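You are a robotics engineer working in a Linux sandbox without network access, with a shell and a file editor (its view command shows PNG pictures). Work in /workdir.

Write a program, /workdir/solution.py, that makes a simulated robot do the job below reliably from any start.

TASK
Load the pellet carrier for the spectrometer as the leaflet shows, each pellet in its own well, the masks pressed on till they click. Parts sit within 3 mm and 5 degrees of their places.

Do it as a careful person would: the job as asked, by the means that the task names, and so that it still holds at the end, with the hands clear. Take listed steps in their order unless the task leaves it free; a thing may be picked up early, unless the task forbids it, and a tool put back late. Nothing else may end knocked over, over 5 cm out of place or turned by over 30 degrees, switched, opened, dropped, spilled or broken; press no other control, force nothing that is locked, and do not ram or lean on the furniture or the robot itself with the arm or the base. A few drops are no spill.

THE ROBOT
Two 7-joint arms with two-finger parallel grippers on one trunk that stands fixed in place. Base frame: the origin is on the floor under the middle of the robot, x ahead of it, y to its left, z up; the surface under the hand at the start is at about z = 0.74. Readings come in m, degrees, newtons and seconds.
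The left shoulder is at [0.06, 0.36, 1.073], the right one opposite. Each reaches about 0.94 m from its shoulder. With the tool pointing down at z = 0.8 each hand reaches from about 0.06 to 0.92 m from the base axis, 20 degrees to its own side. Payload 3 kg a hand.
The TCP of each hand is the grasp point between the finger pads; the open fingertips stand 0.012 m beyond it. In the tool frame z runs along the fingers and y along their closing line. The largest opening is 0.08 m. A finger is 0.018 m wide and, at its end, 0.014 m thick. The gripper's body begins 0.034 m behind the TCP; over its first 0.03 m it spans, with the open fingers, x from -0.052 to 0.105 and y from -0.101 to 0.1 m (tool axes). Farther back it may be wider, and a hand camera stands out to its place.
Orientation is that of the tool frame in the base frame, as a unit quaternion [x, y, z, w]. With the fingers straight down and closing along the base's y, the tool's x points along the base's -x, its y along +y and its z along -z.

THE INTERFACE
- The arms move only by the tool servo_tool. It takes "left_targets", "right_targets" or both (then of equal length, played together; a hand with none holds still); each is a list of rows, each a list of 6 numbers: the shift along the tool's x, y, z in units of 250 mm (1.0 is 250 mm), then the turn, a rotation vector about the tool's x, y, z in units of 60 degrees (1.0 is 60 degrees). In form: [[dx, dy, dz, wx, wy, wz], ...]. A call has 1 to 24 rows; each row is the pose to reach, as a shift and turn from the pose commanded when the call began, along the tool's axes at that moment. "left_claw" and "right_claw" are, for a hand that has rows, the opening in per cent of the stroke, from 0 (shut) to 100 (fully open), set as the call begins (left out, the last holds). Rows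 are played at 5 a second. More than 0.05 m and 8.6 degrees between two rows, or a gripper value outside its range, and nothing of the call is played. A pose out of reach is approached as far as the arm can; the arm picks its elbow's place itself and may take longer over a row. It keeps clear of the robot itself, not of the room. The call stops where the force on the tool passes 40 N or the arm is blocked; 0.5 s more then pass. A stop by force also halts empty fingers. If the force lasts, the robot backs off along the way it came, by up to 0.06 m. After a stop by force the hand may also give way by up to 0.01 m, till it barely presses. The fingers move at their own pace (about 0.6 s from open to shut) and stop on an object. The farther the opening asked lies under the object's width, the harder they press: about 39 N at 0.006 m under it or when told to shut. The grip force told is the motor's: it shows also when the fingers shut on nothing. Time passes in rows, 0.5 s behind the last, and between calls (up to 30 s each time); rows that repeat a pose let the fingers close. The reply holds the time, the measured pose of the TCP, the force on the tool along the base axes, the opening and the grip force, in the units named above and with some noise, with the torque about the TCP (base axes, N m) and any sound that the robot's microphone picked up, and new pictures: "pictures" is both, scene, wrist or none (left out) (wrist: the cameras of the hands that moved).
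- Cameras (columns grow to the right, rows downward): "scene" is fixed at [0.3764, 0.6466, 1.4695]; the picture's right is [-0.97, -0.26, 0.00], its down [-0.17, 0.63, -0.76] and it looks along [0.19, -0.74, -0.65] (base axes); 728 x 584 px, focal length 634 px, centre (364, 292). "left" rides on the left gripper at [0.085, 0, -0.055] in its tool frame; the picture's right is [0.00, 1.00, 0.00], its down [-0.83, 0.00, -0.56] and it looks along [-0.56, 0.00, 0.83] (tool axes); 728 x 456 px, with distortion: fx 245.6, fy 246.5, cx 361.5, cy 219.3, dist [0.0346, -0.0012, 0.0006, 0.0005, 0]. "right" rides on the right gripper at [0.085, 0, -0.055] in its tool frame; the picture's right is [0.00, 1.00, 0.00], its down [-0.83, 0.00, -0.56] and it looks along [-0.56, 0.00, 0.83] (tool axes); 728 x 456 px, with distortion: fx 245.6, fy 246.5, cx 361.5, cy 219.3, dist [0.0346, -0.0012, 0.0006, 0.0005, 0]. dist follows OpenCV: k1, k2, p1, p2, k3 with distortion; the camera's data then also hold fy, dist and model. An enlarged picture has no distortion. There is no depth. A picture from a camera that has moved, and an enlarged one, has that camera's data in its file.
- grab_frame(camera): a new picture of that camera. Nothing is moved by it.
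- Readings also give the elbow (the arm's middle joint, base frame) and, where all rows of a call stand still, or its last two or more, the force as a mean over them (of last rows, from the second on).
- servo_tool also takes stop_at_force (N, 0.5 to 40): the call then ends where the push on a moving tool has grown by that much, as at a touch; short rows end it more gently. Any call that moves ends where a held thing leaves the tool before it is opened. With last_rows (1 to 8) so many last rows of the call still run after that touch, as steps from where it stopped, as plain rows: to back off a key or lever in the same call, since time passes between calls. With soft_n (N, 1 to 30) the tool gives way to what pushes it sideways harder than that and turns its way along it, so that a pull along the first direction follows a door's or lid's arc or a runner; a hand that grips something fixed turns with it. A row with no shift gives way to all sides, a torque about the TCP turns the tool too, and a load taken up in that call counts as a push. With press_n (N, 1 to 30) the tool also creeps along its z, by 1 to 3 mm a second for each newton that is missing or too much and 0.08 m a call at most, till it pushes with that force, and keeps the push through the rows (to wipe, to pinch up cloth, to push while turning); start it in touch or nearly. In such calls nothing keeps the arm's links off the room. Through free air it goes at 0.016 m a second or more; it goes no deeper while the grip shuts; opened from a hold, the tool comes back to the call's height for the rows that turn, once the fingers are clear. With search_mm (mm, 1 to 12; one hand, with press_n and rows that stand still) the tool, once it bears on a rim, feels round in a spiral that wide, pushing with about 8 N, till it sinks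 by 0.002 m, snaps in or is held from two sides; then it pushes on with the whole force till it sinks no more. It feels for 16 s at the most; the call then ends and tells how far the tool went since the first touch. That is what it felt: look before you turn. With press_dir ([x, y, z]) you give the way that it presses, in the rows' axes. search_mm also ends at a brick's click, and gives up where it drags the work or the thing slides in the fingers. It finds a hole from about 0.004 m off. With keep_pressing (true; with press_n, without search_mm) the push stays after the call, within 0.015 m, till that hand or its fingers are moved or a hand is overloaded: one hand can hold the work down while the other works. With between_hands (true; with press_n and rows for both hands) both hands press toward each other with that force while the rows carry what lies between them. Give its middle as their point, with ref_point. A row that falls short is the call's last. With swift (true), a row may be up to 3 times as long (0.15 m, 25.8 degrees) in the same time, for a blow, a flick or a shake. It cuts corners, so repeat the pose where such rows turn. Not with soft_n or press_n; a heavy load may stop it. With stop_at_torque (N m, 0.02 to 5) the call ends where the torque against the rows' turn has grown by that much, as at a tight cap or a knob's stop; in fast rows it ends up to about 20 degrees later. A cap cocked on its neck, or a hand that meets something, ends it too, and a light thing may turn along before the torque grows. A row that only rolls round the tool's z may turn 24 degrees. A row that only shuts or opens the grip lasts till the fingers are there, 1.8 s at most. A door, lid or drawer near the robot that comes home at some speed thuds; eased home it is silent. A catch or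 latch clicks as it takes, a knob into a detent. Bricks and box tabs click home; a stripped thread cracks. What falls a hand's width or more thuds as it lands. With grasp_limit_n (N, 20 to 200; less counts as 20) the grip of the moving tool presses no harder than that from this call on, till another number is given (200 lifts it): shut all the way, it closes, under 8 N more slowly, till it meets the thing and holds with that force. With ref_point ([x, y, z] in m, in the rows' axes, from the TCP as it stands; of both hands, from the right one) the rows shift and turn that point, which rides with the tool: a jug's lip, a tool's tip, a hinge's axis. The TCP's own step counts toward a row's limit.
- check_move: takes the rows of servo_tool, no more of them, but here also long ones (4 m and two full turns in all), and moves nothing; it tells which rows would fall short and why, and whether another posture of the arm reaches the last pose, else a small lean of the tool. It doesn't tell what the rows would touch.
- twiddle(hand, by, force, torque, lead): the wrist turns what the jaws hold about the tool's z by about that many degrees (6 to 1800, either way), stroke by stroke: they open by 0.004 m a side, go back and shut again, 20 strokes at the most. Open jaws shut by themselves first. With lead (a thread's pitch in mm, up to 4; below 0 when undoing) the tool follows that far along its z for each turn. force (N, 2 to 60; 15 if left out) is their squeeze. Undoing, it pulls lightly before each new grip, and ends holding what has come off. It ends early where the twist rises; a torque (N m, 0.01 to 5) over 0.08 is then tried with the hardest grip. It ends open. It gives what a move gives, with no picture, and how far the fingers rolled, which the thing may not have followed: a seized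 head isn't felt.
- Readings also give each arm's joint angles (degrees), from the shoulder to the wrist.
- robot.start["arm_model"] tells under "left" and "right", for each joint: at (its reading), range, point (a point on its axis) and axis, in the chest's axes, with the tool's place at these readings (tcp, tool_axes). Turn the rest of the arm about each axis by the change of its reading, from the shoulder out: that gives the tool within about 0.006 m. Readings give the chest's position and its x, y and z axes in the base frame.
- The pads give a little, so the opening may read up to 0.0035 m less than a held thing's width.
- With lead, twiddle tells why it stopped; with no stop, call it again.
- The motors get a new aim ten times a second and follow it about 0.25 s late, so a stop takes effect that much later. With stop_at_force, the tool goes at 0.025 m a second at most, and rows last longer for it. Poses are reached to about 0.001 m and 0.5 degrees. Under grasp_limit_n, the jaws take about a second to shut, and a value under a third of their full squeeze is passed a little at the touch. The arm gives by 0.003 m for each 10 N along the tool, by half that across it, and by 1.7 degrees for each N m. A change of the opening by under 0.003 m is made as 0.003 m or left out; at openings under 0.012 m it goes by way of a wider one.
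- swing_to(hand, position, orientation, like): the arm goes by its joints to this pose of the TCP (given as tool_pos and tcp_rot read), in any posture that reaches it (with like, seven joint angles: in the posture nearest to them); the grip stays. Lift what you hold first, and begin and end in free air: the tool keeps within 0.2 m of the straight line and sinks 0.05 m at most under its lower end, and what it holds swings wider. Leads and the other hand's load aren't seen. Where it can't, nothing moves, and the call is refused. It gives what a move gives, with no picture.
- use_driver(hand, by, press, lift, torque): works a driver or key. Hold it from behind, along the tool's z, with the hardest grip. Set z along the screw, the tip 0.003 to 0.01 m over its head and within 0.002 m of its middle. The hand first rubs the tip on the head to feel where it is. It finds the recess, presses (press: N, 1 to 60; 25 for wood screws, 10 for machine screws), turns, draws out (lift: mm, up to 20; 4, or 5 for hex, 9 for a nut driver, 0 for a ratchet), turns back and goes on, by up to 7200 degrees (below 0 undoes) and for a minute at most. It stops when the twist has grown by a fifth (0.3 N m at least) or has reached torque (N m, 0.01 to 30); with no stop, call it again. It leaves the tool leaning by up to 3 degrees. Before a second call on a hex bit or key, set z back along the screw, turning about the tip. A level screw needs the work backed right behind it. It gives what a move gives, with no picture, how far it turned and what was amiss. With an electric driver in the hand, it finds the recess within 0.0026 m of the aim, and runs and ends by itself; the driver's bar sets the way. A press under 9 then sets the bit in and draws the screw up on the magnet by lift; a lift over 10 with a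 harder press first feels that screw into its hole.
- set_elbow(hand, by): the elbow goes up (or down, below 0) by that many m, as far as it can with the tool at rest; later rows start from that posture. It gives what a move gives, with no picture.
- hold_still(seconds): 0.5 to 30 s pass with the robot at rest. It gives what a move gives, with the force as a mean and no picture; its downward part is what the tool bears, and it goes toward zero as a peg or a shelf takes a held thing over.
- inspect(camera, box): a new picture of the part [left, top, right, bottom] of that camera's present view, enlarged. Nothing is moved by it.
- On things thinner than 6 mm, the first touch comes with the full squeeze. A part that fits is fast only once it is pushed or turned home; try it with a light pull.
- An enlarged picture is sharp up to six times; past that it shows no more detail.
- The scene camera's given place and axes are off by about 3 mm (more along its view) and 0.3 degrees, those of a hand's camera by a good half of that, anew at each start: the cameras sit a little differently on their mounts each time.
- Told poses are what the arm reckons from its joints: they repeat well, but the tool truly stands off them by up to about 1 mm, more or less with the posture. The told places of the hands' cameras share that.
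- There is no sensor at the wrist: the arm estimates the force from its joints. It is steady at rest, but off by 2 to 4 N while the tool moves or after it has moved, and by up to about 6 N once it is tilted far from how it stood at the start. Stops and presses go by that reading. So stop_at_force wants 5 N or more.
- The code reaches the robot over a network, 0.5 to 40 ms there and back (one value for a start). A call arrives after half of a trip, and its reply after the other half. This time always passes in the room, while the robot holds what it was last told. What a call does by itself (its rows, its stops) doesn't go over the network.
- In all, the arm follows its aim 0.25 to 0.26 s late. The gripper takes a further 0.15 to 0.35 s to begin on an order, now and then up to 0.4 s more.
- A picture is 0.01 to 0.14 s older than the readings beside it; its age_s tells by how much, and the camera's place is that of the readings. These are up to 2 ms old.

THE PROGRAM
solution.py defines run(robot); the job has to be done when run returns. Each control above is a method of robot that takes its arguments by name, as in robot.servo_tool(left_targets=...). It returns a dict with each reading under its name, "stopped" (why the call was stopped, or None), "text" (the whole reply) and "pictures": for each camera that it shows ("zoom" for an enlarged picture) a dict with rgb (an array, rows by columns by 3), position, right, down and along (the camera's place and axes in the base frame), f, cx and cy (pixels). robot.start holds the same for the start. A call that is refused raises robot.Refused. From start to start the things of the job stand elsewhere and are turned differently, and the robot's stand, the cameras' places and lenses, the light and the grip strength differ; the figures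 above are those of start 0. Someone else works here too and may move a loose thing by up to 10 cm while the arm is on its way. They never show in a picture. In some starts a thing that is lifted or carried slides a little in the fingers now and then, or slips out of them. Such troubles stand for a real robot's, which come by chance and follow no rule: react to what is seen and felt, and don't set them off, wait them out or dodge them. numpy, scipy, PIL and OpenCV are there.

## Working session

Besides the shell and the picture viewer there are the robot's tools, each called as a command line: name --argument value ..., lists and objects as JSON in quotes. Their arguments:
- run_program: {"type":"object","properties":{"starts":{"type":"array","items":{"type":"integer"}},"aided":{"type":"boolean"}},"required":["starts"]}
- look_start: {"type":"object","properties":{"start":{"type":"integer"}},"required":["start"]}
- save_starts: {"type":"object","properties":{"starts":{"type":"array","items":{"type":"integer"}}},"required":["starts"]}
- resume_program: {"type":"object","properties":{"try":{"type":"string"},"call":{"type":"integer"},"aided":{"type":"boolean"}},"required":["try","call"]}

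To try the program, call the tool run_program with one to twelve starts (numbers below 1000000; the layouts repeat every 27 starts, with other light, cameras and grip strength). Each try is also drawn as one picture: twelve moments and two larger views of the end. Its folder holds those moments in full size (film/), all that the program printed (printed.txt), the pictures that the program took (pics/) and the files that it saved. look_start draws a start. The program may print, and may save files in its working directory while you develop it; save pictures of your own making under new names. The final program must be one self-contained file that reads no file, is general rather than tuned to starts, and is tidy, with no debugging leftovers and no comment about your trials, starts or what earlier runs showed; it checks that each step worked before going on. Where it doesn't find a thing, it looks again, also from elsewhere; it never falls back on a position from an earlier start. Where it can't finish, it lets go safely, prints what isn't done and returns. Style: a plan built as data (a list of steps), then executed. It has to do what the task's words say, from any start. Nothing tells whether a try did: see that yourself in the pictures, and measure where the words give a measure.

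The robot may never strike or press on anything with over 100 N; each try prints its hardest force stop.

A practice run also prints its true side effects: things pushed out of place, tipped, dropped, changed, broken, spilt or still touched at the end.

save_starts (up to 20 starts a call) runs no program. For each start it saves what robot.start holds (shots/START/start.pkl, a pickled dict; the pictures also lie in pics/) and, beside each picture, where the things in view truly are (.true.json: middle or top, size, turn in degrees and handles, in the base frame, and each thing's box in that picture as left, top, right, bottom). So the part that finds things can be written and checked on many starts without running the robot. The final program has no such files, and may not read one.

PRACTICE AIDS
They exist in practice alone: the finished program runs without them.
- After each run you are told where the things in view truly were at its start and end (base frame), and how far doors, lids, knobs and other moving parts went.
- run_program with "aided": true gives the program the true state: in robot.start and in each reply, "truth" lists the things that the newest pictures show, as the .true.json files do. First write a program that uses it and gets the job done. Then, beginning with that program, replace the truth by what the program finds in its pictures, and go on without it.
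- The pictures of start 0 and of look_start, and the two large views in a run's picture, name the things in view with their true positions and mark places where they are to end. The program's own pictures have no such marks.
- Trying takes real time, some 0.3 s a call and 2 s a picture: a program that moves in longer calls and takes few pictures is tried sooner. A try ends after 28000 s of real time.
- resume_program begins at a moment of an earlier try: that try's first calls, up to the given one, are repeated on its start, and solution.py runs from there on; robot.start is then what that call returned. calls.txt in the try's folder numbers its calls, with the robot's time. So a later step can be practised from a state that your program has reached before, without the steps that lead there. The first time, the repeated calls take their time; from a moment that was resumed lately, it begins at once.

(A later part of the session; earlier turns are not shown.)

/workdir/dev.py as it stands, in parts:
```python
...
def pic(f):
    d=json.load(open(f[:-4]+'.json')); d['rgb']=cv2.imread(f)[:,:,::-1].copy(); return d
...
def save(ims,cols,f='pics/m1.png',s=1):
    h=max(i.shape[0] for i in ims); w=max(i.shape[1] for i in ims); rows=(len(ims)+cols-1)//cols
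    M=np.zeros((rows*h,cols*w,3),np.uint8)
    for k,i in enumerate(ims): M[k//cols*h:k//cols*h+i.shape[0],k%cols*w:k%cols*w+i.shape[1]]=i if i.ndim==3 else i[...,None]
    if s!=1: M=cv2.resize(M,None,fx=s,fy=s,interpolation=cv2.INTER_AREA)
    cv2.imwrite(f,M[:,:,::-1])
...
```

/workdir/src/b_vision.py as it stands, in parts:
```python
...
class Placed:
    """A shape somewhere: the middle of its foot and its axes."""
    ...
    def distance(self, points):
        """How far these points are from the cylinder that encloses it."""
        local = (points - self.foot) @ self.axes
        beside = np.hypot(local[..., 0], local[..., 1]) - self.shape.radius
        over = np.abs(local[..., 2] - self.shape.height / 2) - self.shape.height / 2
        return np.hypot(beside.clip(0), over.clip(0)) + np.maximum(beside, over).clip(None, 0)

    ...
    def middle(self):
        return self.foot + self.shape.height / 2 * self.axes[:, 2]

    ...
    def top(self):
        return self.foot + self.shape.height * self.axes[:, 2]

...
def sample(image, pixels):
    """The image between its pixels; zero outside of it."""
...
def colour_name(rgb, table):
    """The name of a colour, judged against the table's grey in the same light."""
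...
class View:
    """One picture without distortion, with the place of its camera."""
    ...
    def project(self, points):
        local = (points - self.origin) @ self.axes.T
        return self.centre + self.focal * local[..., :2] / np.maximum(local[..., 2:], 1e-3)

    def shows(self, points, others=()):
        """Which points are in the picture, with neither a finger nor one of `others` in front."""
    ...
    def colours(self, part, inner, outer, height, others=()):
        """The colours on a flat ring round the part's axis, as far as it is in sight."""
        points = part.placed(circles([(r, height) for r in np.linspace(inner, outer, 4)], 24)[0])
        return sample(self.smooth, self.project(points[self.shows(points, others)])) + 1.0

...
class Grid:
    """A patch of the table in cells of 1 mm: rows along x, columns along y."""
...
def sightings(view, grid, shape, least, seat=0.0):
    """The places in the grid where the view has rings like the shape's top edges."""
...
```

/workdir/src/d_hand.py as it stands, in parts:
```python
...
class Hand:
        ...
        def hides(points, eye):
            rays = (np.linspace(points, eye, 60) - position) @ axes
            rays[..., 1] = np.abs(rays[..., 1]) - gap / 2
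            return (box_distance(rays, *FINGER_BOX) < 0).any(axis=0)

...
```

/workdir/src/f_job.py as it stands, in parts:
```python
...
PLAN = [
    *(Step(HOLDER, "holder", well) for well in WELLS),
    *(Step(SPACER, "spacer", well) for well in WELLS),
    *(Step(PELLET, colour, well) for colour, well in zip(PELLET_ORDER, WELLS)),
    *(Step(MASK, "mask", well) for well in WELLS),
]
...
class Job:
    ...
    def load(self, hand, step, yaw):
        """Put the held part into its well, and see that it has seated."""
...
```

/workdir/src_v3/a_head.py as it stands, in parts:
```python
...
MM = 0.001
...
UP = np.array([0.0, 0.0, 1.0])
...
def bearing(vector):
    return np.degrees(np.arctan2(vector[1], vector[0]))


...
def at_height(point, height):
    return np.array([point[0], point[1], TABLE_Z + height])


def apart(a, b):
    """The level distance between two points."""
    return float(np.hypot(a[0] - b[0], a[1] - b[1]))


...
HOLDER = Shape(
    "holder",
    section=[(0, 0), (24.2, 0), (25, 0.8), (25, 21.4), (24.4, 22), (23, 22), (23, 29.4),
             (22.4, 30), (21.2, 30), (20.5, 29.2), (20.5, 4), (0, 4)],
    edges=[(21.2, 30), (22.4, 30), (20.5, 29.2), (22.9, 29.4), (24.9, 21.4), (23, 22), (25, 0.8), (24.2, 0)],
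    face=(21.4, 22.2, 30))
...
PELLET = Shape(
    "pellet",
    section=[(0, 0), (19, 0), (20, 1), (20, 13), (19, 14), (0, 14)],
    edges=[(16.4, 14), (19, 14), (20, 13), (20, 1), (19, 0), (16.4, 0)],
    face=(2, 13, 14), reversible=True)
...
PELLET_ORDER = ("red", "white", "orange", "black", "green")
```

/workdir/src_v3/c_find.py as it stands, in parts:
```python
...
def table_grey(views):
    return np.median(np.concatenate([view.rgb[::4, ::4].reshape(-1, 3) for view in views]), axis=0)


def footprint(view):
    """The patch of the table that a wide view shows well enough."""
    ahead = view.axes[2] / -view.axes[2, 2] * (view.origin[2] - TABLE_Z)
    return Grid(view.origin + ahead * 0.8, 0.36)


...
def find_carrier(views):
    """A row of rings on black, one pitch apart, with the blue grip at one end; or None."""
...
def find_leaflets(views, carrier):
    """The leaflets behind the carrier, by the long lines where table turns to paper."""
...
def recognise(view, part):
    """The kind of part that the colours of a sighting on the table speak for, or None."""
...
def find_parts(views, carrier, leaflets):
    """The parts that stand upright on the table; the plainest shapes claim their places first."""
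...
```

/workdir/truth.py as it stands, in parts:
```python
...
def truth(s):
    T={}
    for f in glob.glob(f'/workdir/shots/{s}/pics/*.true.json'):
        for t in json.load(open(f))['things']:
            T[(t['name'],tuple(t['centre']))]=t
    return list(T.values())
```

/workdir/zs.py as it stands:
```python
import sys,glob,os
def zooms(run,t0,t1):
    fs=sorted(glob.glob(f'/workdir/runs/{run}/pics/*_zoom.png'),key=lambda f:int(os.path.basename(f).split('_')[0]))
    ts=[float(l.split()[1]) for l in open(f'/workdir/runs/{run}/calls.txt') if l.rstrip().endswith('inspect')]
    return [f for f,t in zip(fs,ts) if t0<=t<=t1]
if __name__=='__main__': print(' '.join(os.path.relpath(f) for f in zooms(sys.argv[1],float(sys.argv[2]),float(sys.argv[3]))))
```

View /workdir/pics/m2.png

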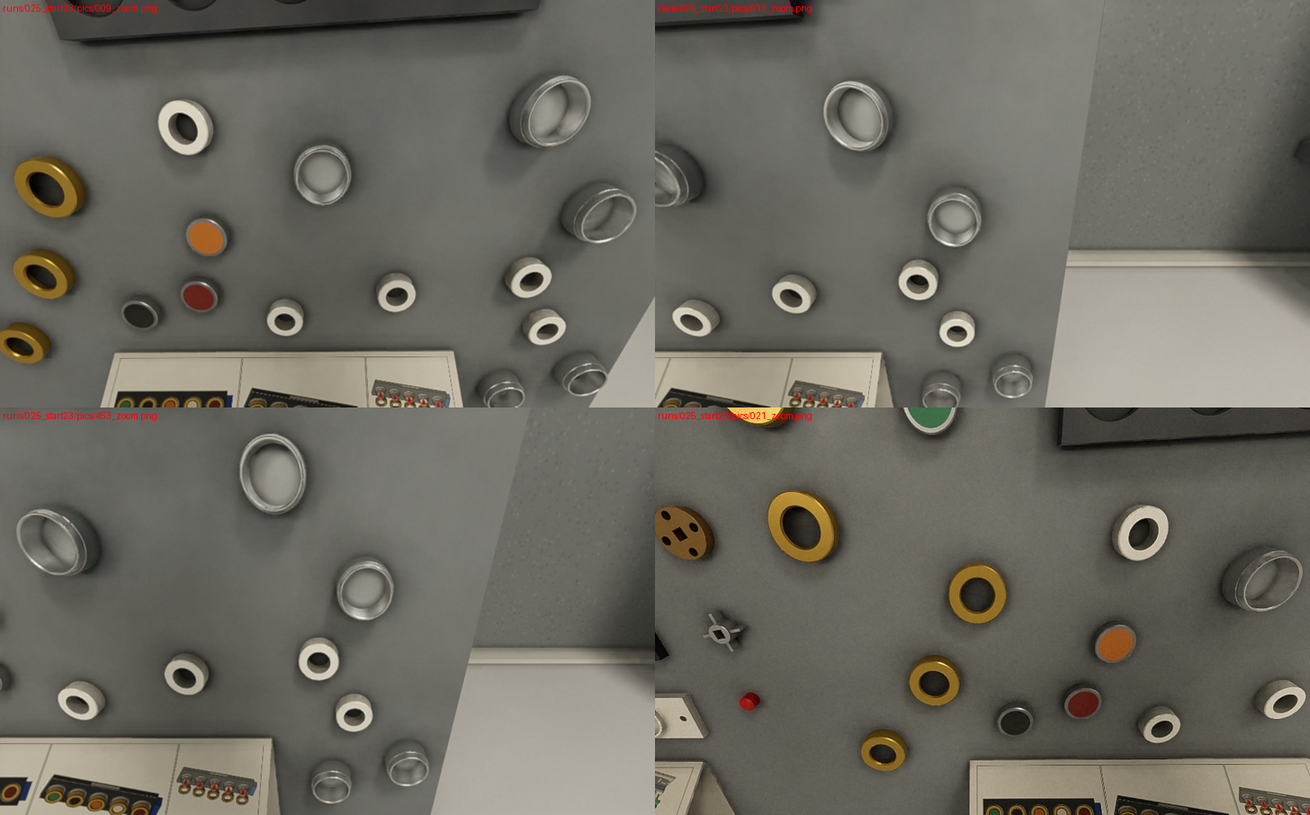

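```bash
cd /workdir && cat > t41.py <<'E'
from dev import *
from zs import zooms
run='025_start23'
Z=zooms(run,0,1e9); wide=[f for f in Z if json.load(open(f[:-4]+'.json'))['position'][2]>1.05]
V=[]
for k in range(0,len(wide),4):
    vs=[View(pic(f)) for f in wide[k:k+4]]; g=table_grey(vs)
    for v in vs: v.grey=g
    V+=vs
print(len(V))
for a,b in ((0,8),(0,16),(16,24),(16,32),(16,40),(40,48),(40,56),(40,64)):
    vs=V[a:b]; c=find_carrier(vs); L=find_leaflets(vs,c); P=find_parts(vs,c,L)
    print(a,b,[(l.middle[:2].round(3),round(l.half_width,3),round(bearing(l.back),1)) for l in L])
    print('   ',Counter(p.kind for p in P),[(p.foot[:2].round(3),round(p.support,2)) for p in P if p.kind=='holder'])
E
python t41.py; ls shots | tr '\n' ' '; cat truth.py
```

```text
64
0 8 [(array([ 0.889, -0.002]), np.float64(0.211), np.float64(-0.1)), (array([ 0.891, -0.636]), np.float64(0.086), np.float64(-0.1)), (array([0.946, 0.332]), np.float64(0.076), np.float64(-0.6))]
    Counter({'mask': 5, 'spacer': 5, 'holder': 4, 'green': 1, 'black': 1, 'orange': 1, 'white': 1, 'red': 1}) [(array([0.627, 0.232]), 1.89), (array([0.67 , 0.047]), 1.84), (array([0.711, 0.306]), 0.95), (array([0.916, 0.37 ]), 0.94)]
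0 16 [(array([ 0.889, -0.002]), np.float64(0.211), np.float64(-0.1)), (array([0.945, 0.316]), np.float64(0.089), np.float64(-0.3)), (array([ 0.891, -0.634]), np.float64(0.088), np.float64(0.1))]
    Counter({'mask': 5, 'spacer': 5, 'holder': 4, 'green': 1, 'orange': 1, 'black': 1, 'red': 1, 'white': 1}) [(array([0.627, 0.232]), 3.72), (array([0.672, 0.047]), 2.73), (array([0.711, 0.306]), 1.9), (array([0.916, 0.37 ]), 0.94)]
16 24 [(array([ 0.889, -0.   ]), np.float64(0.214), np.float64(0.1)), (array([ 0.891, -0.636]), np.float64(0.086), np.float64(0.3)), (array([0.945, 0.334]), np.float64(0.074), np.float64(-0.2))]
    Counter({'mask': 5, 'spacer': 5, 'holder': 4, 'green': 1, 'black': 1, 'orange': 1, 'white': 1, 'red': 1}) [(array([0.669, 0.049]), 2.24), (array([0.627, 0.232]), 1.85), (array([0.711, 0.306]), 0.96), (array([0.916, 0.37 ]), 0.91)]
16 32 [(array([ 0.889, -0.001]), np.float64(0.213), np.float64(0.1)), (array([ 0.891, -0.635]), np.float64(0.087), np.float64(0.0)), (array([0.945, 0.333]), np.float64(0.073), np.float64(0.1))]
    Counter({'mask': 5, 'spacer': 5, 'holder': 4, 'green': 1, 'orange': 1, 'black': 1, 'red': 1, 'white': 1}) [(array([0.627, 0.233]), 3.73), (array([0.671, 0.049]), 3.15), (array([0.711, 0.306]), 1.9), (array([0.916, 0.37 ]), 0.91)]
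16 40 [(array([ 0.889, -0.   ]), np.float64(0.212), np.float64(-0.0)), (array([ 0.891, -0.635]), np.float64(0.087), np.float64(0.2)), (array([0.945, 0.334]), np.float64(0.074), np.float64(-0.1))]
    Counter({'mask': 5, 'spacer': 5, 'holder': 4, 'green': 1, 'orange': 1, 'black': 1, 'red': 1, 'white': 1}) [(array([0.671, 0.049]), 5.51), (array([0.627, 0.232]), 5.17), (array([0.712, 0.307]), 2.39), (array([0.917, 0.371]), 1.37)]
40 48 [(array([ 0.889, -0.002]), np.float64(0.212), np.float64(-0.0)), (array([ 0.89 , -0.636]), np.float64(0.086), np.float64(0.0))]
    Counter({'mask': 5, 'spacer': 5, 'green': 1, 'black': 1, 'orange': 1, 'white': 1, 'red': 1}) []
40 56 [(array([ 0.889, -0.002]), np.float64(0.212), np.float64(-0.0)), (array([ 0.891, -0.635]), np.float64(0.088), np.float64(-0.1))]
    Counter({'mask': 5, 'spacer': 5, 'green': 1, 'orange': 1, 'black': 1, 'red': 1, 'white': 1}) []
40 64 [(array([ 0.889, -0.002]), np.float64(0.211), np.float64(0.0)), (array([ 0.89 , -0.635]), np.float64(0.088), np.float64(-0.0))]
    Counter({'mask': 5, 'spacer': 5, 'green': 1, 'orange': 1, 'black': 1, 'red': 1, 'white': 1, 'holder': 1}) [(array([0.948, 0.279]), 0.95)]
0 1 10 11 12 13 2 29 3 30 31 34 35 36 37 38 39 4 40 5 54 55 56 57 58 59 6 60 61 62 63 7 8 9 import json,glob,numpy as np
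def truth(s):
    T={}
    for f in glob.glob(f'/workdir/shots/{s}/pics/*.true.json'):
        for t in json.load(open(f))['things']:
            T[(t['name'],tuple(t['centre']))]=t
    return list(T.values())
```

```bash
cd /workdir && nproc && ls runs | sed 's/_start.*//' | uniq -c | tr '\n' ' ' && cat > t42.py <<'E'
import os; os.environ['OMP_NUM_THREADS']='1'; os.environ['OPENBLAS_NUM_THREADS']='1'
from dev import *
from zs import zooms
from multiprocessing import Pool
cv2.setNumThreads(0)
def first_survey(run):
    Z=zooms(run,0,60); wide=[f for f in Z if json.load(open(f[:-4]+'.json'))['position'][2]>1.05]
    V=[]
    for side in (1,-1):
        vs=[View(pic(f)) for f in wide if (json.load(open(f[:-4]+'.json'))['position'][1]>-0.1)==(side>0)]
        g=table_grey(vs)
        for v in vs: v.grey=g
        V+=vs
    return V
def ratio(l,views):
    side=np.cross(UP,l.back); up=np.cos(np.radians(30))*UP+np.sin(np.radians(30))*l.back
    u=np.linspace(-l.half_width,l.half_width,40)[:,None]*side+l.middle
    out=[]
    for v in views:
        a,b=u+0.012*up,u-0.012*l.back
        ok=v.shows(a)&v.shows(b)
        if ok.any(): out+=list(sample(v.smooth,v.project(a[ok]))[:,0]/(1.+sample(v.smooth,v.project(b[ok]))[:,0]))
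    return (round(float(np.percentile(out,25)),2),round(float(np.median(out)),2)) if out else None
def one(run):
    try:
        vs=first_survey(run); c=find_carrier(vs); L=find_leaflets(vs,c); P=find_parts(vs,c,L)
    except Exception as e: return f'{run} ERR {e}'
    need=Counter(s.kind for s in PLAN); have=Counter(p.kind for p in P)
    return f"{run} n={len(vs)} "+' '.join(f"[{l.middle[0]:.3f},{l.middle[1]:.2f} w{l.half_width:.2f} a{bearing(l.back):.0f} r{ratio(l,vs)}]" for l in L)+f" miss={dict(need-have)} extra={dict(have-need)} maxx={max(p.foot[0] for p in P):.3f} minx={min(p.foot[0] for p in P):.3f} y={min(p.foot[1] for p in P):.2f}..{max(p.foot[1] for p in P):.2f}"
if __name__=='__main__':
    for r in Pool(2).imap(one,[os.path.basename(d) for a in sys.argv[1:] for d in sorted(glob.glob(f'runs/{a}*'))]): print(r,flush=True)
E
time python t42.py 022_ 023_ 024_ 025_
```

```text
2
      1 001       1 003       1 004       1 005       1 006      12 007       1 008       1 009       1 010       4 011       4 012       4 013       4 014       1 015       2 016       4 017       2 019       4 020       4 021       8 022      12 023       6 024       7 025 022_start84 n=8 [0.831,-0.00 w0.21 a3 r(1.87, 1.92)] [0.836,-0.66 w0.12 a-0 r(1.91, 1.94)] miss={} extra={} maxx=0.881 minx=0.398 y=-0.35..0.35
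022_start85 n=8 [0.889,0.00 w0.21 a0 r(1.89, 1.93)] [0.890,-0.65 w0.10 a0 r(1.85, 1.93)] miss={} extra={} maxx=0.916 minx=0.439 y=-0.38..0.35
022_start86 n=8 [0.836,-0.03 w0.21 a2 r(1.86, 1.92)] [0.841,-0.65 w0.11 a-0 r(1.86, 1.92)] miss={} extra={} maxx=0.910 minx=0.442 y=-0.38..0.33
022_start87 n=8 [0.889,-0.06 w0.21 a0 r(1.87, 1.96)] [0.890,-0.70 w0.10 a0 r(1.83, 1.88)] miss={} extra={} maxx=0.943 minx=0.445 y=-0.35..0.31
022_start88 n=8 [0.875,-0.09 w0.21 a-1 r(1.91, 1.96)] [0.893,-0.70 w0.10 a0 r(1.97, 2.02)] miss={} extra={} maxx=0.909 minx=0.415 y=-0.39..0.33
022_start89 n=8 [0.839,0.09 w0.21 a0 r(1.8, 1.89)] [0.837,-0.55 w0.10 a0 r(1.82, 1.86)] miss={} extra={} maxx=0.839 minx=0.380 y=-0.27..0.47
022_start93 n=8 [0.838,-0.05 w0.21 a-0 r(1.99, 2.05)] [0.838,-0.70 w0.10 a-0 r(2.04, 2.08)] miss={} extra={} maxx=0.878 minx=0.459 y=-0.35..0.33
022_start94 n=8 [0.838,-0.01 w0.21 a1 r(1.91, 1.97)] [0.839,-0.64 w0.09 a-0 r(1.84, 1.88)] miss={} extra={} maxx=0.863 minx=0.427 y=-0.36..0.35
023_start111 n=8 [0.833,-0.00 w0.21 a3 r(1.88, 1.92)] [0.840,-0.67 w0.11 a-0 r(1.83, 1.88)] miss={} extra={} maxx=0.880 minx=0.400 y=-0.36..0.35
023_start112 n=8 [0.890,-0.00 w0.21 a-0 r(1.93, 1.97)] [0.889,-0.65 w0.10 a-0 r(2.01, 2.05)] miss={} extra={} maxx=0.920 minx=0.437 y=-0.38..0.35
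023_start113 n=8 [0.836,-0.03 w0.21 a2 r(1.79, 1.85)] [0.840,-0.66 w0.10 a-0 r(1.73, 1.77)] miss={} extra={} maxx=0.909 minx=0.443 y=-0.38..0.33
023_start114 n=8 [0.888,-0.05 w0.21 a-0 r(2.01, 2.06)] [0.887,-0.70 w0.10 a0 r(2.01, 2.11)] miss={} extra={} maxx=0.941 minx=0.444 y=-0.35..0.31
023_start115 n=8 [0.873,-0.09 w0.22 a-1 r(1.94, 1.99)] [0.888,-0.70 w0.10 a0 r(1.93, 2.01)] miss={} extra={} maxx=0.909 minx=0.415 y=-0.39..0.33
023_start120 n=8 [0.837,-0.05 w0.21 a-0 r(1.78, 1.84)] [0.838,-0.70 w0.11 a0 r(1.78, 1.82)] miss={} extra={} maxx=0.877 minx=0.459 y=-0.35..0.33
023_start81 n=8 [0.825,-0.15 w0.21 a-4 r(1.92, 1.99)] [0.840,-0.76 w0.06 a0 r(1.87, 1.99)] miss={} extra={} maxx=0.857 minx=0.424 y=-0.52..0.26
023_start82 n=8 [0.841,-0.11 w0.21 a0 r(1.78, 1.83)] [0.841,-0.74 w0.09 a0 r(1.77, 1.79)] miss={} extra={} maxx=0.783 minx=0.404 y=-0.46..0.28
023_start83 n=8 [0.834,-0.11 w0.21 a1 r(1.78, 1.86)] [0.845,-0.74 w0.09 a0 r(2.41, 2.55)] miss={} extra={} maxx=0.897 minx=0.343 y=-0.47..0.26
023_start90 n=8 [0.837,-0.11 w0.21 a-1 r(1.8, 1.9)] [0.835,-0.74 w0.09 a0 r(1.81, 1.84)] miss={} extra={} maxx=0.890 minx=0.388 y=-0.48..0.27
023_start91 n=8 [0.830,0.01 w0.21 a-2 r(1.67, 1.73)] [0.841,-0.65 w0.10 a0 r(1.59, 1.65)] miss={} extra={} maxx=0.922 minx=0.391 y=-0.37..0.37
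023_start92 n=8 [0.890,0.03 w0.21 a0 r(1.8, 1.92)] [0.889,-0.60 w0.10 a-0 r(1.84, 1.88)] miss={} extra={} maxx=0.935 minx=0.432 y=-0.35..0.40
024_start14 n=8 [0.841,-0.01 w0.21 a-1 r(1.99, 2.12)] [0.836,-0.65 w0.10 a-0 r(2.02, 2.06)] miss={'holder': 1} extra={} maxx=0.888 minx=0.429 y=-0.35..0.34
024_start15 n=8 [0.830,-0.07 w0.21 a2 r(1.74, 1.79)] [0.841,-0.71 w0.11 a0 r(1.77, 1.8)] miss={} extra={} maxx=0.874 minx=0.391 y=-0.44..0.30
024_start16 n=8 [0.840,0.05 w0.21 a0 r(1.81, 1.89)] [0.843,-0.60 w0.10 a0 r(1.88, 1.92)] miss={'holder': 1} extra={} maxx=0.883 minx=0.371 y=-0.32..0.37
024_start17 n=8 [0.890,-0.11 w0.21 a0 r(1.92, 1.99)] [0.891,-0.75 w0.10 a0 r(1.98, 2.03)] miss={} extra={} maxx=0.867 minx=0.425 y=-0.46..0.26
024_start18 n=8 [0.837,0.00 w0.21 a1 r(1.94, 1.98)] [0.838,-0.66 w0.11 a-0 r(1.99, 2.03)] miss={} extra={} maxx=0.892 minx=0.418 y=-0.39..0.38
024_start19 n=8 [0.890,-0.15 w0.21 a-0 r(1.81, 1.88)] [0.890,-0.78 w0.08 a0 r(1.78, 1.81)] miss={} extra={} maxx=0.847 minx=0.418 y=-0.53..0.21
025_start20 n=8 [0.840,-0.12 w0.21 a-1 r(1.79, 1.87)] [0.839,-0.76 w0.07 a0 r(1.9, 2.01)] miss={} extra={} maxx=0.864 minx=0.384 y=-0.44..0.24
025_start21 n=8 [0.838,-0.11 w0.21 a1 r(1.84, 1.94)] [0.839,-0.74 w0.09 a-0 r(1.84, 1.88)] miss={} extra={} maxx=0.880 minx=0.406 y=-0.47..0.26
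025_start22 n=8 [0.834,-0.05 w0.21 a-2 r(1.73, 1.78)] [0.839,-0.62 w0.08 a-0 r(1.76, 1.78)] miss={'holder': 1} extra={} maxx=0.855 minx=0.375 y=-0.36..0.32
025_start23 n=8 [0.889,-0.00 w0.21 a-0 r(1.96, 2.01)] [0.891,-0.64 w0.09 a-0 r(1.91, 1.97)] [0.946,0.33 w0.08 a-1 r(1.01, 1.13)] miss={'holder': 1} extra={} maxx=0.916 minx=0.461 y=-0.37..0.37
025_start24 n=8 [0.840,-0.11 w0.22 a1 r(1.85, 1.94)] [0.842,-0.74 w0.09 a0 r(1.82, 1.86)] [0.844,0.04 w0.07 a-0 r(1.98, 2.36)] miss={} extra={} maxx=0.885 minx=0.401 y=-0.46..0.25
025_start25 n=8 [0.837,-0.05 w0.21 a-0 r(1.8, 1.86)] [0.836,-0.70 w0.10 a-0 r(1.84, 1.92)] miss={} extra={} maxx=0.920 minx=0.392 y=-0.46..0.35
025_start26 n=8 [0.881,-0.05 w0.21 a-0 r(1.85, 1.9)] [0.887,-0.60 w0.10 a0 r(1.92, 1.98)] miss={} extra={} maxx=0.932 minx=0.436 y=-0.28..0.42
real	2m3.108s
user	3m55.242s
sys	0m1.521s
```

save_starts --starts '[14,15,16,17,18,19,20,21,22,23,24,25,26]'

```text
shots/14: start.pkl, pics/000_scene.true.json, pics/000_right.true.json, pics/000_left.true.json
shots/15: start.pkl, pics/000_scene.true.json, pics/000_right.true.json, pics/000_left.true.json
shots/16: start.pkl, pics/000_scene.true.json, pics/000_right.true.json, pics/000_left.true.json
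shots/17: start.pkl, pics/000_scene.true.json, pics/000_right.true.json, pics/000_left.true.json
shots/18: start.pkl, pics/000_scene.true.json, pics/000_right.true.json, pics/000_left.true.json
shots/19: start.pkl, pics/000_scene.true.json, pics/000_right.true.json, pics/000_left.true.json
shots/20: start.pkl, pics/000_scene.true.json, pics/000_right.true.json, pics/000_left.true.json
shots/21: start.pkl, pics/000_scene.true.json, pics/000_right.true.json, pics/000_left.true.json
shots/22: start.pkl, pics/000_scene.true.json, pics/000_right.true.json, pics/000_left.true.json
shots/23: start.pkl, pics/000_scene.true.json, pics/000_right.true.json, pics/000_left.true.json
shots/24: start.pkl, pics/000_scene.true.json, pics/000_right.true.json, pics/000_left.true.json
shots/25: start.pkl, pics/000_scene.true.json, pics/000_right.true.json, pics/000_left.true.json
shots/26: start.pkl, pics/000_scene.true.json, pics/000_right.true.json, pics/000_left.true.json
```

```bash
cd /workdir && cat > t43.py <<'E'
from t42 import *
allp=[]
for s in range(27):
    T=[t for t in truth(s) if t['name']!='pellet carrier']
    allp+=[(s,t['name'],*t['centre'][:2]) for t in T]
    print(s,len(T),Counter(t['name'] for t in T if t['name'] not in NAME),end='; ')
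print()
print('far',sorted([(round(x,3),round(y,2),s,n[:6]) for s,n,x,y in allp],reverse=True)[:25])
print('near',sorted([(round(x,3),round(y,2),s,n[:6]) for s,n,x,y in allp])[:12])
print('y',sorted([(round(y,3),round(x,2),s,n[:6]) for s,n,x,y in allp])[:8],sorted([(round(y,3),round(x,2),s,n[:6]) for s,n,x,y in allp])[-8:])
for run,s in (('024_start14',14),('024_start16',16),('025_start22',22)):
    vs=first_survey(run); c=find_carrier(vs); L=find_leaflets(vs,c); P=find_parts(vs,c,L)
    for t in truth(s):
        if t['name']=='steel holder' and all(apart(t['centre'],p.foot)>0.015 for p in P):
            H=at_height(t['centre'],0); print(run,'missed',H)
            for v in vs:
                if v.shows(Placed(HOLDER,H).top[None])[0]:
                    print('  ',v.origin[:2],v.project(Placed(HOLDER,H).top[None]).round(),[(round(q.support,2),recognise(v,q),any(l.hides(q.foot,v.origin) for l in L)) for q in sightings(v,Grid(H,0.08),HOLDER,0.1) if apart(q.foot,H)<0.012])
E
python t43.py
```

```text
0 15 Counter(); 1 15 Counter(); 2 15 Counter(); 3 15 Counter(); 4 15 Counter(); 5 15 Counter(); 6 15 Counter(); 7 15 Counter(); 8 15 Counter(); 9 15 Counter(); 10 15 Counter(); 11 15 Counter(); 12 15 Counter(); 13 15 Counter(); 14 15 Counter(); 15 15 Counter(); 16 15 Counter(); 17 15 Counter({'mask': 1}); 18 15 Counter(); 19 15 Counter(); 20 15 Counter(); 21 15 Counter(); 22 15 Counter({'mask': 1}); 23 15 Counter(); 24 15 Counter(); 25 15 Counter(); 26 15 Counter(); 
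far [(0.947, 0.28, 23, 'steel '), (0.944, -0.33, 6, 'mangan'), (0.938, 0.4, 11, 'spacer'), (0.938, 0.33, 22, 'steel '), (0.936, 0.34, 26, 'spacer'), (0.93, 0.3, 11, 'spacer'), (0.922, 0.27, 25, 'steel '), (0.918, 0.27, 4, 'steel '), (0.917, 0.37, 23, 'steel '), (0.909, 0.25, 5, 'steel '), (0.906, 0.19, 7, 'steel '), (0.9, 0.24, 2, 'spacer'), (0.893, 0.3, 18, 'spacer'), (0.892, 0.24, 9, 'spacer'), (0.891, 0.28, 10, 'spacer'), (0.887, 0.26, 14, 'spacer'), (0.886, 0.23, 24, 'steel '), (0.884, 0.16, 21, 'spacer'), (0.883, 0.37, 16, 'steel '), (0.881, 0.29, 3, 'steel '), (0.878, 0.26, 15, 'spacer'), (0.869, 0.16, 2, 'steel '), (0.868, 0.2, 6, 'spacer'), (0.867, 0.15, 17, 'spacer'), (0.867, -0.45, 20, 'mangan')]
near [(0.344, 0.0, 2, 'steel '), (0.349, 0.27, 16, 'steel '), (0.371, 0.09, 22, 'steel '), (0.372, 0.14, 16, 'spacer'), (0.379, -0.0, 16, 'limest'), (0.382, 0.01, 20, 'steel '), (0.382, 0.28, 8, 'spacer'), (0.389, -0.0, 9, 'steel '), (0.389, 0.2, 10, 'steel '), (0.391, 0.06, 10, 'steel '), (0.392, 0.17, 15, 'steel '), (0.394, 0.07, 25, 'steel ')]
y [(-0.519, 0.62, 0, 'iron o'), (-0.461, 0.8, 19, 'mangan'), (-0.457, 0.82, 24, 'bauxit'), (-0.448, 0.87, 20, 'mangan'), (-0.442, 0.69, 20, 'limest'), (-0.417, 0.71, 17, 'iron o'), (-0.393, 0.75, 9, 'iron o'), (-0.379, 0.82, 4, 'limest')] [(0.391, 0.62, 11, 'steel '), (0.393, 0.67, 26, 'spacer'), (0.398, 0.84, 8, 'spacer'), (0.398, 0.94, 11, 'spacer'), (0.403, 0.79, 14, 'steel '), (0.424, 0.82, 26, 'spacer'), (0.429, 0.41, 8, 'steel '), (0.474, 0.75, 8, 'steel ')]
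024_start14 missed [0.789 0.403 0.74 ]
   [0.5935 0.3292] [[439. 330.]] [(0.44, None, False)]
024_start16 missed [0.349 0.273 0.74 ]
   [0.3349 0.33  ] [[276. 100.]] [(0.45, None, False)]
   [0.3344 0.0504] [[693. 101.]] [(0.34, None, False)]
025_start22 missed [0.938 0.332 0.74 ]
   [0.5953 0.0505] [[609. 441.]] [(0.3, None, False)]
   [0.5964 0.3295] [[362. 440.]] [(0.28, None, False)]
```

```bash
cd /workdir && cat > t44.py <<'E'
from t42 import *
ims=[]
for run,H in (('024_start14',[0.789,0.403]),('024_start16',[0.349,0.273])):
    H=at_height(H,0)
    Z=zooms(run,0,1e9); wide=[f for f in Z if json.load(open(f[:-4]+'.json'))['position'][2]>1.05]
    print(run,len(wide),open(f'runs/{run}/calls.txt').readlines()[-1])
    for k in range(0,len(wide),4):
        vs=[View(pic(f)) for f in wide[k:k+4]]; g=table_grey(vs)
        for f,v in zip(wide[k:k+4],vs):
            v.grey=g
            p=Placed(HOLDER,H); u=v.project(p.top[None])[0]
            if not v.shows(p.top[None])[0]: continue
            for q in [q for q in sightings(v,Grid(H,0.08),HOLDER,0.1) if apart(q.foot,H)<0.012]:
                face=v.colours(q,*HOLDER.face); around=v.colours(q,0.030,0.039,0.0,[q]); t=np.median(around,axis=0)
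                print(f"{os.path.basename(f)} o={v.origin[:2]} px={u.round()} sup={q.support:.2f} rec={recognise(v,q)} nface={len(face)} nar={len(around)} table/grey={t.mean()/g.mean():.2f} col={colour_name(np.median(face,axis=0),t)} rel={np.median(face,axis=0)/t} p92={np.percentile(around.sum(axis=1),92)/t.sum():.2f}")
                x,y=u.round().astype(int); P=np.pad(v.rgb,((70,70),(70,70),(0,0)))
                if k<16: ims.append(cv2.resize(P[y:y+140,x:x+140],None,fx=2,fy=2,interpolation=cv2.INTER_CUBIC))
save(ims[:8],4)
E
python t44.py
```

```text
024_start14 16 555 902.7 s swing_to

012_zoom.png o=[0.5935 0.3292] px=[439. 330.] sup=0.44 rec=None nface=96 nar=72 table/grey=0.91 col=white rel=[1.4512 1.439  1.4242] p92=1.78
024_start16 8 508 823.5 s swing_to

005_zoom.png o=[0.3349 0.33  ] px=[276. 100.] sup=0.45 rec=None nface=96 nar=96 table/grey=0.95 col=white rel=[1.136  1.1295 1.115 ] p92=1.45
007_zoom.png o=[0.3344 0.0504] px=[693. 101.] sup=0.34 rec=None nface=82 nar=70 table/grey=0.83 col=white rel=[1.3878 1.3711 1.3622] p92=1.06
```

View /workdir/pics/m1.png

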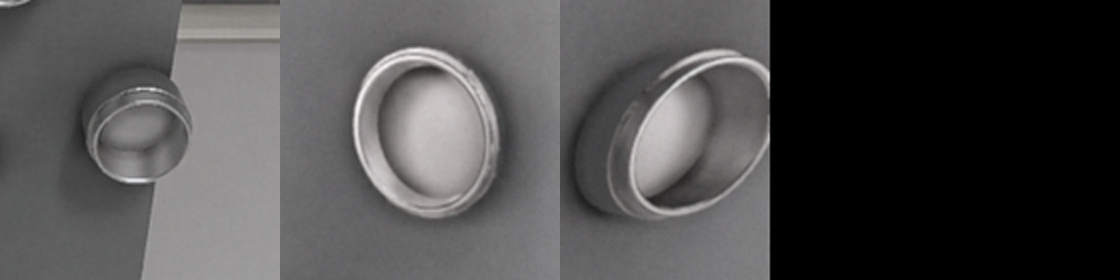

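```bash
cd /workdir && cat > t45.py <<'E'
from t42 import *
import pickle
def one(run):
    s=int(run.split('start')[1])%27
    try: vs=first_survey(run); c=find_carrier(vs); L=find_leaflets(vs,c)
    except Exception: return []
    if len(vs)<8: return []
    L=[l for l in L if ratio(l,vs)[1]>1.4]
    P=find_parts(vs,c,L); T=[(NAME.get(t['name'],t['name']),t['centre']) for t in truth(s) if t['name']!='pellet carrier']
    T+=[('mask',p.foot) for p in P if p.kind=='mask']
    if s==22: T.append(('holder',[0.938,0.332,0]))
    out=[]
    for shape in (PELLET,HOLDER):
        for k,v in enumerate(vs):
            for q in sightings(v,footprint(v),shape,0.3):
                if c.distance(q.foot)<=12*MM or any(l.hides(q.foot,v.origin) for l in L): continue
                face=v.colours(q,*shape.face); around=v.colours(q,shape.radius+5*MM,shape.radius+14*MM,0.0,[q])
                if len(face)<90 or len(around)<30: continue
                t=np.median(around,axis=0); name,cen=min(T,key=lambda t:apart(t[1],q.foot)); d=apart(cen,q.foot)
                want=('holder',) if shape is HOLDER else PELLET_ORDER
                lab='T' if name in want and d<0.012 else 'claimed' if d<0.037 and (shape is HOLDER and name!='holder' or name in('mask','spacer')) else 'F:'+(name if d<0.037 else '')
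                lo,hi=np.percentile(face.sum(axis=1),[5,95])
                out.append(dict(run=run,k=k,shape=shape.name,foot=q.foot[:2],lab=lab,sup=q.support,tg=t.mean()/v.grey.mean(),col=colour_name(np.median(face,axis=0),t),plain=(hi-lo)/t.sum(),p=np.percentile(around.sum(axis=1),[60,70,80,92])/t.sum()))
    return out
if __name__=='__main__':
    R=sum(Pool(2).map(one,[os.path.basename(d) for a in sys.argv[1:] for d in sorted(glob.glob(f'runs/{a}*'))],1),[])
    pickle.dump(R,open('feat45.pkl','wb'))
E
time python t45.py 019_ 020_ 021_ 022_ 023_ 024_ 025_; python - <<'E'
import pickle,numpy as np
np.set_printoptions(precision=2,suppress=True)
R=pickle.load(open('/workdir/feat45.pkl','rb'))
for shape in ('holder','pellet'):
    S=[r for r in R if r['shape']==shape and 0.55<r['tg']<1.3 and (r['col']=='white' and r['sup']>0.33 if shape=='holder' else r['plain']<0.25 and r['sup']>0.37 and r['col'] in('red','white','orange','black','green'))]
    print(shape,'true',sum(r['lab']=='T' for r in S),'true rejected',sum(r['lab']=='T' and r['p'][3]>1.3 for r in S),'false',sum(r['lab'][0]=='F' for r in S))
    for r in S:
        if r['lab'][0]=='F' or r['lab']=='T' and r['p'][3]>1.3: print('  ',r['run'],r['k'],r['lab'],r['foot'],'%.2f'%r['sup'],'%.2f'%r['tg'],r['col'],r['p'])
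    print(' other true rejections',[(r['run'][4:],r['k'],round(r['sup'],2),r['col'],round(float(r['plain']),2)) for r in R if r['shape']==shape and r['lab']=='T' and not any(r is s for s in S)][:40])
E
```

```text
holder true 470 true rejected 2 false 40
   019_start5 7 F: [ 0.76 -0.57] 0.44 1.22 white [1.33 1.35 1.37 1.41]
   019_start6 7 F: [ 0.81 -0.62] 0.44 0.99 white [1.66 1.83 1.86 1.88]
   020_start31 7 F: [ 0.81 -0.57] 0.42 0.94 white [1.61 1.73 1.78 1.8 ]
   020_start38 6 F: [ 0.81 -0.51] 0.47 0.90 white [1.02 1.48 1.8  1.81]
   020_start38 7 F: [ 0.81 -0.52] 0.42 0.89 white [1.68 1.74 1.76 1.8 ]
   020_start54 7 F: [ 0.76 -0.71] 0.45 0.93 white [1.4  1.72 1.89 1.91]
   020_start63 7 F: [ 0.76 -0.67] 0.46 1.05 white [1.5  1.66 1.68 1.71]
   021_start35 6 F: [ 0.76 -0.46] 0.44 1.02 white [1.3  1.55 1.62 1.66]
   021_start38 6 F: [ 0.81 -0.51] 0.47 0.90 white [1.03 1.6  1.81 1.82]
   021_start38 7 F: [ 0.81 -0.52] 0.43 0.89 white [1.67 1.75 1.76 1.79]
   021_start54 7 F: [ 0.76 -0.71] 0.45 0.92 white [1.27 1.71 1.92 1.94]
   021_start63 7 F: [ 0.76 -0.67] 0.46 1.04 white [1.48 1.71 1.72 1.75]
   022_start85 7 F: [ 0.81 -0.57] 0.45 0.97 white [1.67 1.8  1.86 1.87]
   022_start86 7 F: [ 0.76 -0.57] 0.45 1.30 white [1.24 1.29 1.31 1.35]
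   022_start87 7 F: [ 0.81 -0.62] 0.45 0.96 white [1.64 1.84 1.87 1.88]
   022_start88 7 F: [ 0.81 -0.62] 0.43 0.86 white [1.64 1.91 1.92 1.93]
   022_start89 6 F: [ 0.76 -0.46] 0.48 0.98 white [1.2  1.69 1.83 1.85]
   023_start112 7 F: [ 0.81 -0.57] 0.41 0.94 white [1.74 1.87 1.92 1.95]
   023_start114 7 F: [ 0.81 -0.62] 0.43 0.89 white [1.67 2.03 2.05 2.06]
   023_start115 7 F: [ 0.81 -0.62] 0.44 0.90 white [1.69 1.94 1.99 2.  ]
   023_start120 7 F: [ 0.76 -0.61] 0.45 1.27 white [1.22 1.32 1.34 1.38]
   023_start81 7 F: [ 0.76 -0.71] 0.46 0.97 white [1.34 1.84 1.89 1.91]
   023_start82 7 F: [ 0.76 -0.66] 0.47 0.88 white [1.51 1.78 1.79 1.82]
   023_start83 7 F: [ 0.76 -0.67] 0.41 0.85 white [1.43 1.53 1.58 1.66]
   023_start90 7 F: [ 0.76 -0.67] 0.47 0.99 white [1.61 1.78 1.81 1.84]
   023_start92 6 F: [ 0.81 -0.51] 0.44 0.85 white [1.03 1.52 2.   2.02]
   023_start92 7 F: [ 0.81 -0.52] 0.42 0.90 white [1.78 1.87 1.9  1.93]
   024_start14 3 T [0.79 0.4 ] 0.45 0.91 white [1.02 1.41 1.76 1.78]
   024_start16 0 T [0.35 0.28] 0.46 0.94 white [1.04 1.06 1.11 1.47]
   024_start17 0 F: [0.46 0.21] 0.43 0.69 white [1.04 1.05 1.07 1.11]
   024_start17 1 F: [0.46 0.2 ] 0.40 0.92 white [1.02 1.03 1.05 1.07]
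   024_start17 7 F: [ 0.81 -0.67] 0.43 0.82 white [1.39 2.02 2.09 2.11]
   024_start19 7 F: [ 0.81 -0.71] 0.46 0.97 white [1.03 1.62 1.83 1.84]
   025_start20 7 F: [ 0.76 -0.71] 0.46 0.90 white [1.4  1.7  1.74 1.75]
   025_start21 7 F: [ 0.76 -0.66] 0.45 0.92 white [1.53 1.81 1.83 1.87]
   025_start22 0 F: [0.4  0.25] 0.50 0.80 white [1.01 1.04 1.05 1.07]
   025_start22 1 F: [0.4  0.25] 0.44 1.00 white [1.01 1.02 1.04 1.06]
   025_start23 7 F: [ 0.81 -0.57] 0.40 0.99 white [1.71 1.82 1.9  1.91]
   025_start24 7 F: [ 0.76 -0.67] 0.47 1.09 white [1.48 1.64 1.67 1.69]
   025_start25 7 F: [ 0.76 -0.62] 0.46 1.13 white [1.29 1.39 1.41 1.44]
   025_start26 6 F: [ 0.81 -0.51] 0.43 0.95 white [1.1  1.51 1.82 1.83]
   025_start26 7 F: [ 0.81 -0.53] 0.41 1.05 white [1.58 1.63 1.66 1.68]
 other true rejections []
pellet true 580 true rejected 0 false 6
   021_start35 0 F:holder [0.41 0.42] 0.39 0.97 white [1.02 1.04 1.11 1.39]
   022_start85 3 F:holder [0.64 0.29] 0.49 0.96 white [1.04 1.09 1.13 1.43]
   023_start112 3 F:holder [0.64 0.29] 0.45 0.94 white [1.06 1.11 1.22 1.53]
   023_start114 3 F:holder [0.6  0.29] 0.46 0.84 white [1.09 1.16 1.23 1.63]
   024_start16 3 F:holder [0.63 0.31] 0.48 0.96 white [1.03 1.08 1.14 1.42]
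   025_start22 1 F:holder [0.37 0.08] 0.45 1.08 white [1.02 1.08 1.22 1.42]
 other true rejections [('start5', 1, 0.34, 'white', 0.17), ('start38', 7, 0.32, 'green', 0.03), ('start38', 7, 0.34, 'green', 0.03), ('start86', 1, 0.36, 'green', 0.02), ('start86', 1, 0.33, 'white', 0.13), ('start86', 4, 0.35, 'white', 0.14), ('start86', 4, 0.36, 'green', 0.03), ('start86', 5, 0.36, 'white', 0.1), ('start88', 0, 0.37, 'orange', 0.04), ('start111', 5, 0.36, 'orange', 0.03), ('start112', 1, 0.32, 'green', 0.04), ('start113', 1, 0.35, 'white', 0.1), ('start113', 1, 0.36, 'green', 0.03), ('start113', 4, 0.38, 'white', 0.27), ('start113', 5, 0.36, 'green', 0.05), ('start83', 5, 0.63, 'green', 0.03), ('start91', 0, 0.36, 'orange', 0.03), ('start91', 1, 0.32, 'orange', 0.03), ('start91', 4, 0.35, 'green', 0.04), ('start91', 5, 0.35, 'green', 0.03), ('start14', 0, 0.32, 'green', 0.03), ('start20', 4, 0.36, 'green', 0.03), ('start21', 1, 0.33, 'black', 0.15), ('start21', 5, 0.34, 'black', 0.09)]
real	3m41.825s
user	7m4.073s
sys	0m10.422s
```

```bash
cd /workdir && cat sub.py mk.sh && cat dbg.py | head -80 && head -40 t30.py && head -40 t31.py
```

```text
def sub(f,a,b):
    f='/workdir/src/'+f
    s=open(f).read(); assert s.count(a)==1,(f,a,s.count(a)); open(f,'w').write(s.replace(a,b))
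#!/bin/bash
# mk.sh [extra dev files]: build solution.py
cd /workdir; cat src/[a-z]_*.py "$@" > solution.py; python -c "import ast;ast.parse(open('solution.py').read())"; python -m pyflakes solution.py 2>/dev/null | head


# ---- development log
_LOG=open('log.txt','w'); _N=[0]; _T=[0.0]; _JOB=[]
def _l(*a): print('%6.1f'%_T[0],*a,file=_LOG,flush=True)
_r=lambda a,k=1:np.round(np.array(a,float),k).tolist()
_mm=lambda p:_r((np.array(p)-[0,0,TABLE_Z])*1e3)
_fit=fit
def fit(views,guess,shift,turn=(0,0),others=()):
    r=_fit(views,guess,shift,turn,others)
    if len(views)==1 or r.support>0.3: _l('   fit',getattr(views[0],'n','-'),'x%d'%len(views),guess.shape.name,'sup %.2f'%r.support,'d',_r((r.foot-guess.foot)*1e3),'lean %.1f'%r.lean,'at',_mm(r.foot))
    return r
_view=Hand.view
def _v(self,box):
    v=_view(self,box); _N[0]+=1; v.n='p%d'%_N[0]; return v
Hand.view=_v
_note=Hand.note
def _nt(self,R):
    _note(self,R); self.reply=R
    if R['time_s']>0: _T[0]=R['time_s']; _N[0]+=1
Hand.note=_nt
_play=Hand.play
def _p(self,poses,opening=None,**o):
    ok=None
    try: ok=_play(self,poses,opening,**o); return ok
    finally:
        R=self.reply
        extra={k[:28]:str(v)[:70] for k,v in R.items() if not k.startswith(('left_','right_','chest','time_s','text','pictures','truth','left joints','right joints','stopped in')) and v}
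        if extra or not ok or o.get('press_n') or norm(self.pose.position-poses[-1].position)>(0.0017 if o.get('stop_at_force') else 0.003) and len(poses)<20:
            _l('   c%d'%_N[0],self.side[0],len(poses),'err',_r((self.pose.position-poses[-1].position)*1e3),'at',_mm(self.pose.position),'F',_r(R[self.side+'_ft_force']),'gap %.1f'%(self.gap*1e3),extra or '')
Hand.play=_p
def _wrap(name,desc):
    f=getattr(Job,name)
    def g(self,*a,**k):
        _l('c%d'%_N[0],name,desc(self,*a,**k)); _JOB[:]=[self]
        try: return f(self,*a,**k)
        except Exception as e:
            if not getattr(e,'told',0): _l('SETBACK',name,repr(e)[:200]); e.told=1
            raise
    setattr(Job,name,g)
_wrap('grip',lambda s,p,g:'%s %s %s lean %.0f %s yaw %.0f tilt %d aside %d raised %.4f risk %.1f'%(p.kind,p.shape.name,_mm(p.foot),p.lean,g.hand.side,g.yaw,g.tilt,g.aside,g.raised,g.risk))
_wrap('load',lambda s,h,st,y:'%s %s %.0f'%(st,h.side,y))
_wrap('set_down',lambda s,h,*a:h.side)
_wrap('take_stock',lambda s:'doubts %s'%[_mm(d) for d in s.doubts])
_wrap('search',lambda s,p,b:'%s missing %s'%(_mm(p),dict(s.missing())))
_wrap('count_in',lambda s,p:'%s %s lean %.0f sup %.2f'%(p.kind,_mm(p.middle),p.lean,p.support))
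_wrap('advance',lambda s,st:str(st))
_wrap('finish',lambda s,st:str(st))
_cal=Hand.calibrate
def _c(self,v,s):
    r=_cal(self,v,s); _l('calib',self.side,_r(self.mount[:3]*1e3),_r(np.degrees(self.mount[3:]),2),'misfit %.1f'%r); return r
Hand.calibrate=_c
_fp=find_parts
def find_parts(*a,**k):
    r=_fp(*a,**k); _l('found',dict(Counter(p.kind for p in r))); return r
_go=Job.go
def _g(self,hand,goal,opening=None):
    try: _go(self,hand,goal,opening)
    finally: _l('   go',hand.side[0],_r(goal.position,2),round(goal.yaw),round(goal.tilt),'q',[round(x) for x in hand.reply[hand.side+'_joint angles']])
Job.go=_g
_acc=Job.accomplish
def _a(self,step):
    _acc(self,step)
    if step in self.pending: _l('GIVEUP',step); self.pending=[step]
Job.accomplish=_a
import glob,re,ast,numpy as np,collections
S=collections.defaultdict(list); seat=collections.defaultdict(list)
for f in sorted(glob.glob('runs/02[2-9]_*/log.txt')):
    L=open(f).read().split('\n')
    for i,l in enumerate(L):
        m=re.search(r'fit p\d+ x1 (\w+) sup ([\d.]+) d (\[.*?\]) lean ([\d.]+) at (\[.*?\])',l)
        if m and float(m[4])<90:
            S[m[1]].append((float(m[2]),f[5:17],l[:7]))
            k=next((x for x in L[i+1:i+2] if ' finish ' in x),None)
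            if k: seat[m[1]].append((*ast.literal_eval(m[3]),float(m[4]),float(m[2])))
for k,v in S.items(): print(k,len(v),sorted(v)[:7])
for k,v in seat.items():
    v=np.array(v); print(k,len(v),'xy max %.1f'%np.hypot(v[:,0],v[:,1]).max(),'dz',np.percentile(v[:,2],[0,5,50,95,100]).round(1),'lean',np.percentile(v[:,3],[50,95,100]).round(1),'sup min',v[:,4].min())
import os; os.environ['OMP_NUM_THREADS']='1'; os.environ['OPENBLAS_NUM_THREADS']='1'
from dev import *
from zs import zooms
from multiprocessing import Pool
cv2.setNumThreads(0)
def one(run):
    vs=[View(pic(f)) for f in zooms(run,0,1e9)[:8]]
    for k in (0,4):
        g=table_grey(vs[k:k+4])
        for v in vs[k:k+4]: v.grey=g
    c=find_carrier(vs); L=find_leaflets(vs,c); P=find_parts(vs,c,L)
    ws=[]
    S=[r for v in vs for r in sightings(v,footprint(v),WELL,0.2)]
    for w in WELLS: ws.append(round(max([r.support for r in S if apart(r.foot,c.wells[w])<0.005],default=0),2))
    P.sort(key=lambda p:p.support)
    return run,ws,len(L),[(p.kind,round(p.support,2)) for p in P[:3]]
if __name__=='__main__':
    for r in Pool(2).map(one,[os.path.basename(d) for a in sys.argv[1:] for d in sorted(glob.glob(f'runs/{a}_*'))],1): print(*r)
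```

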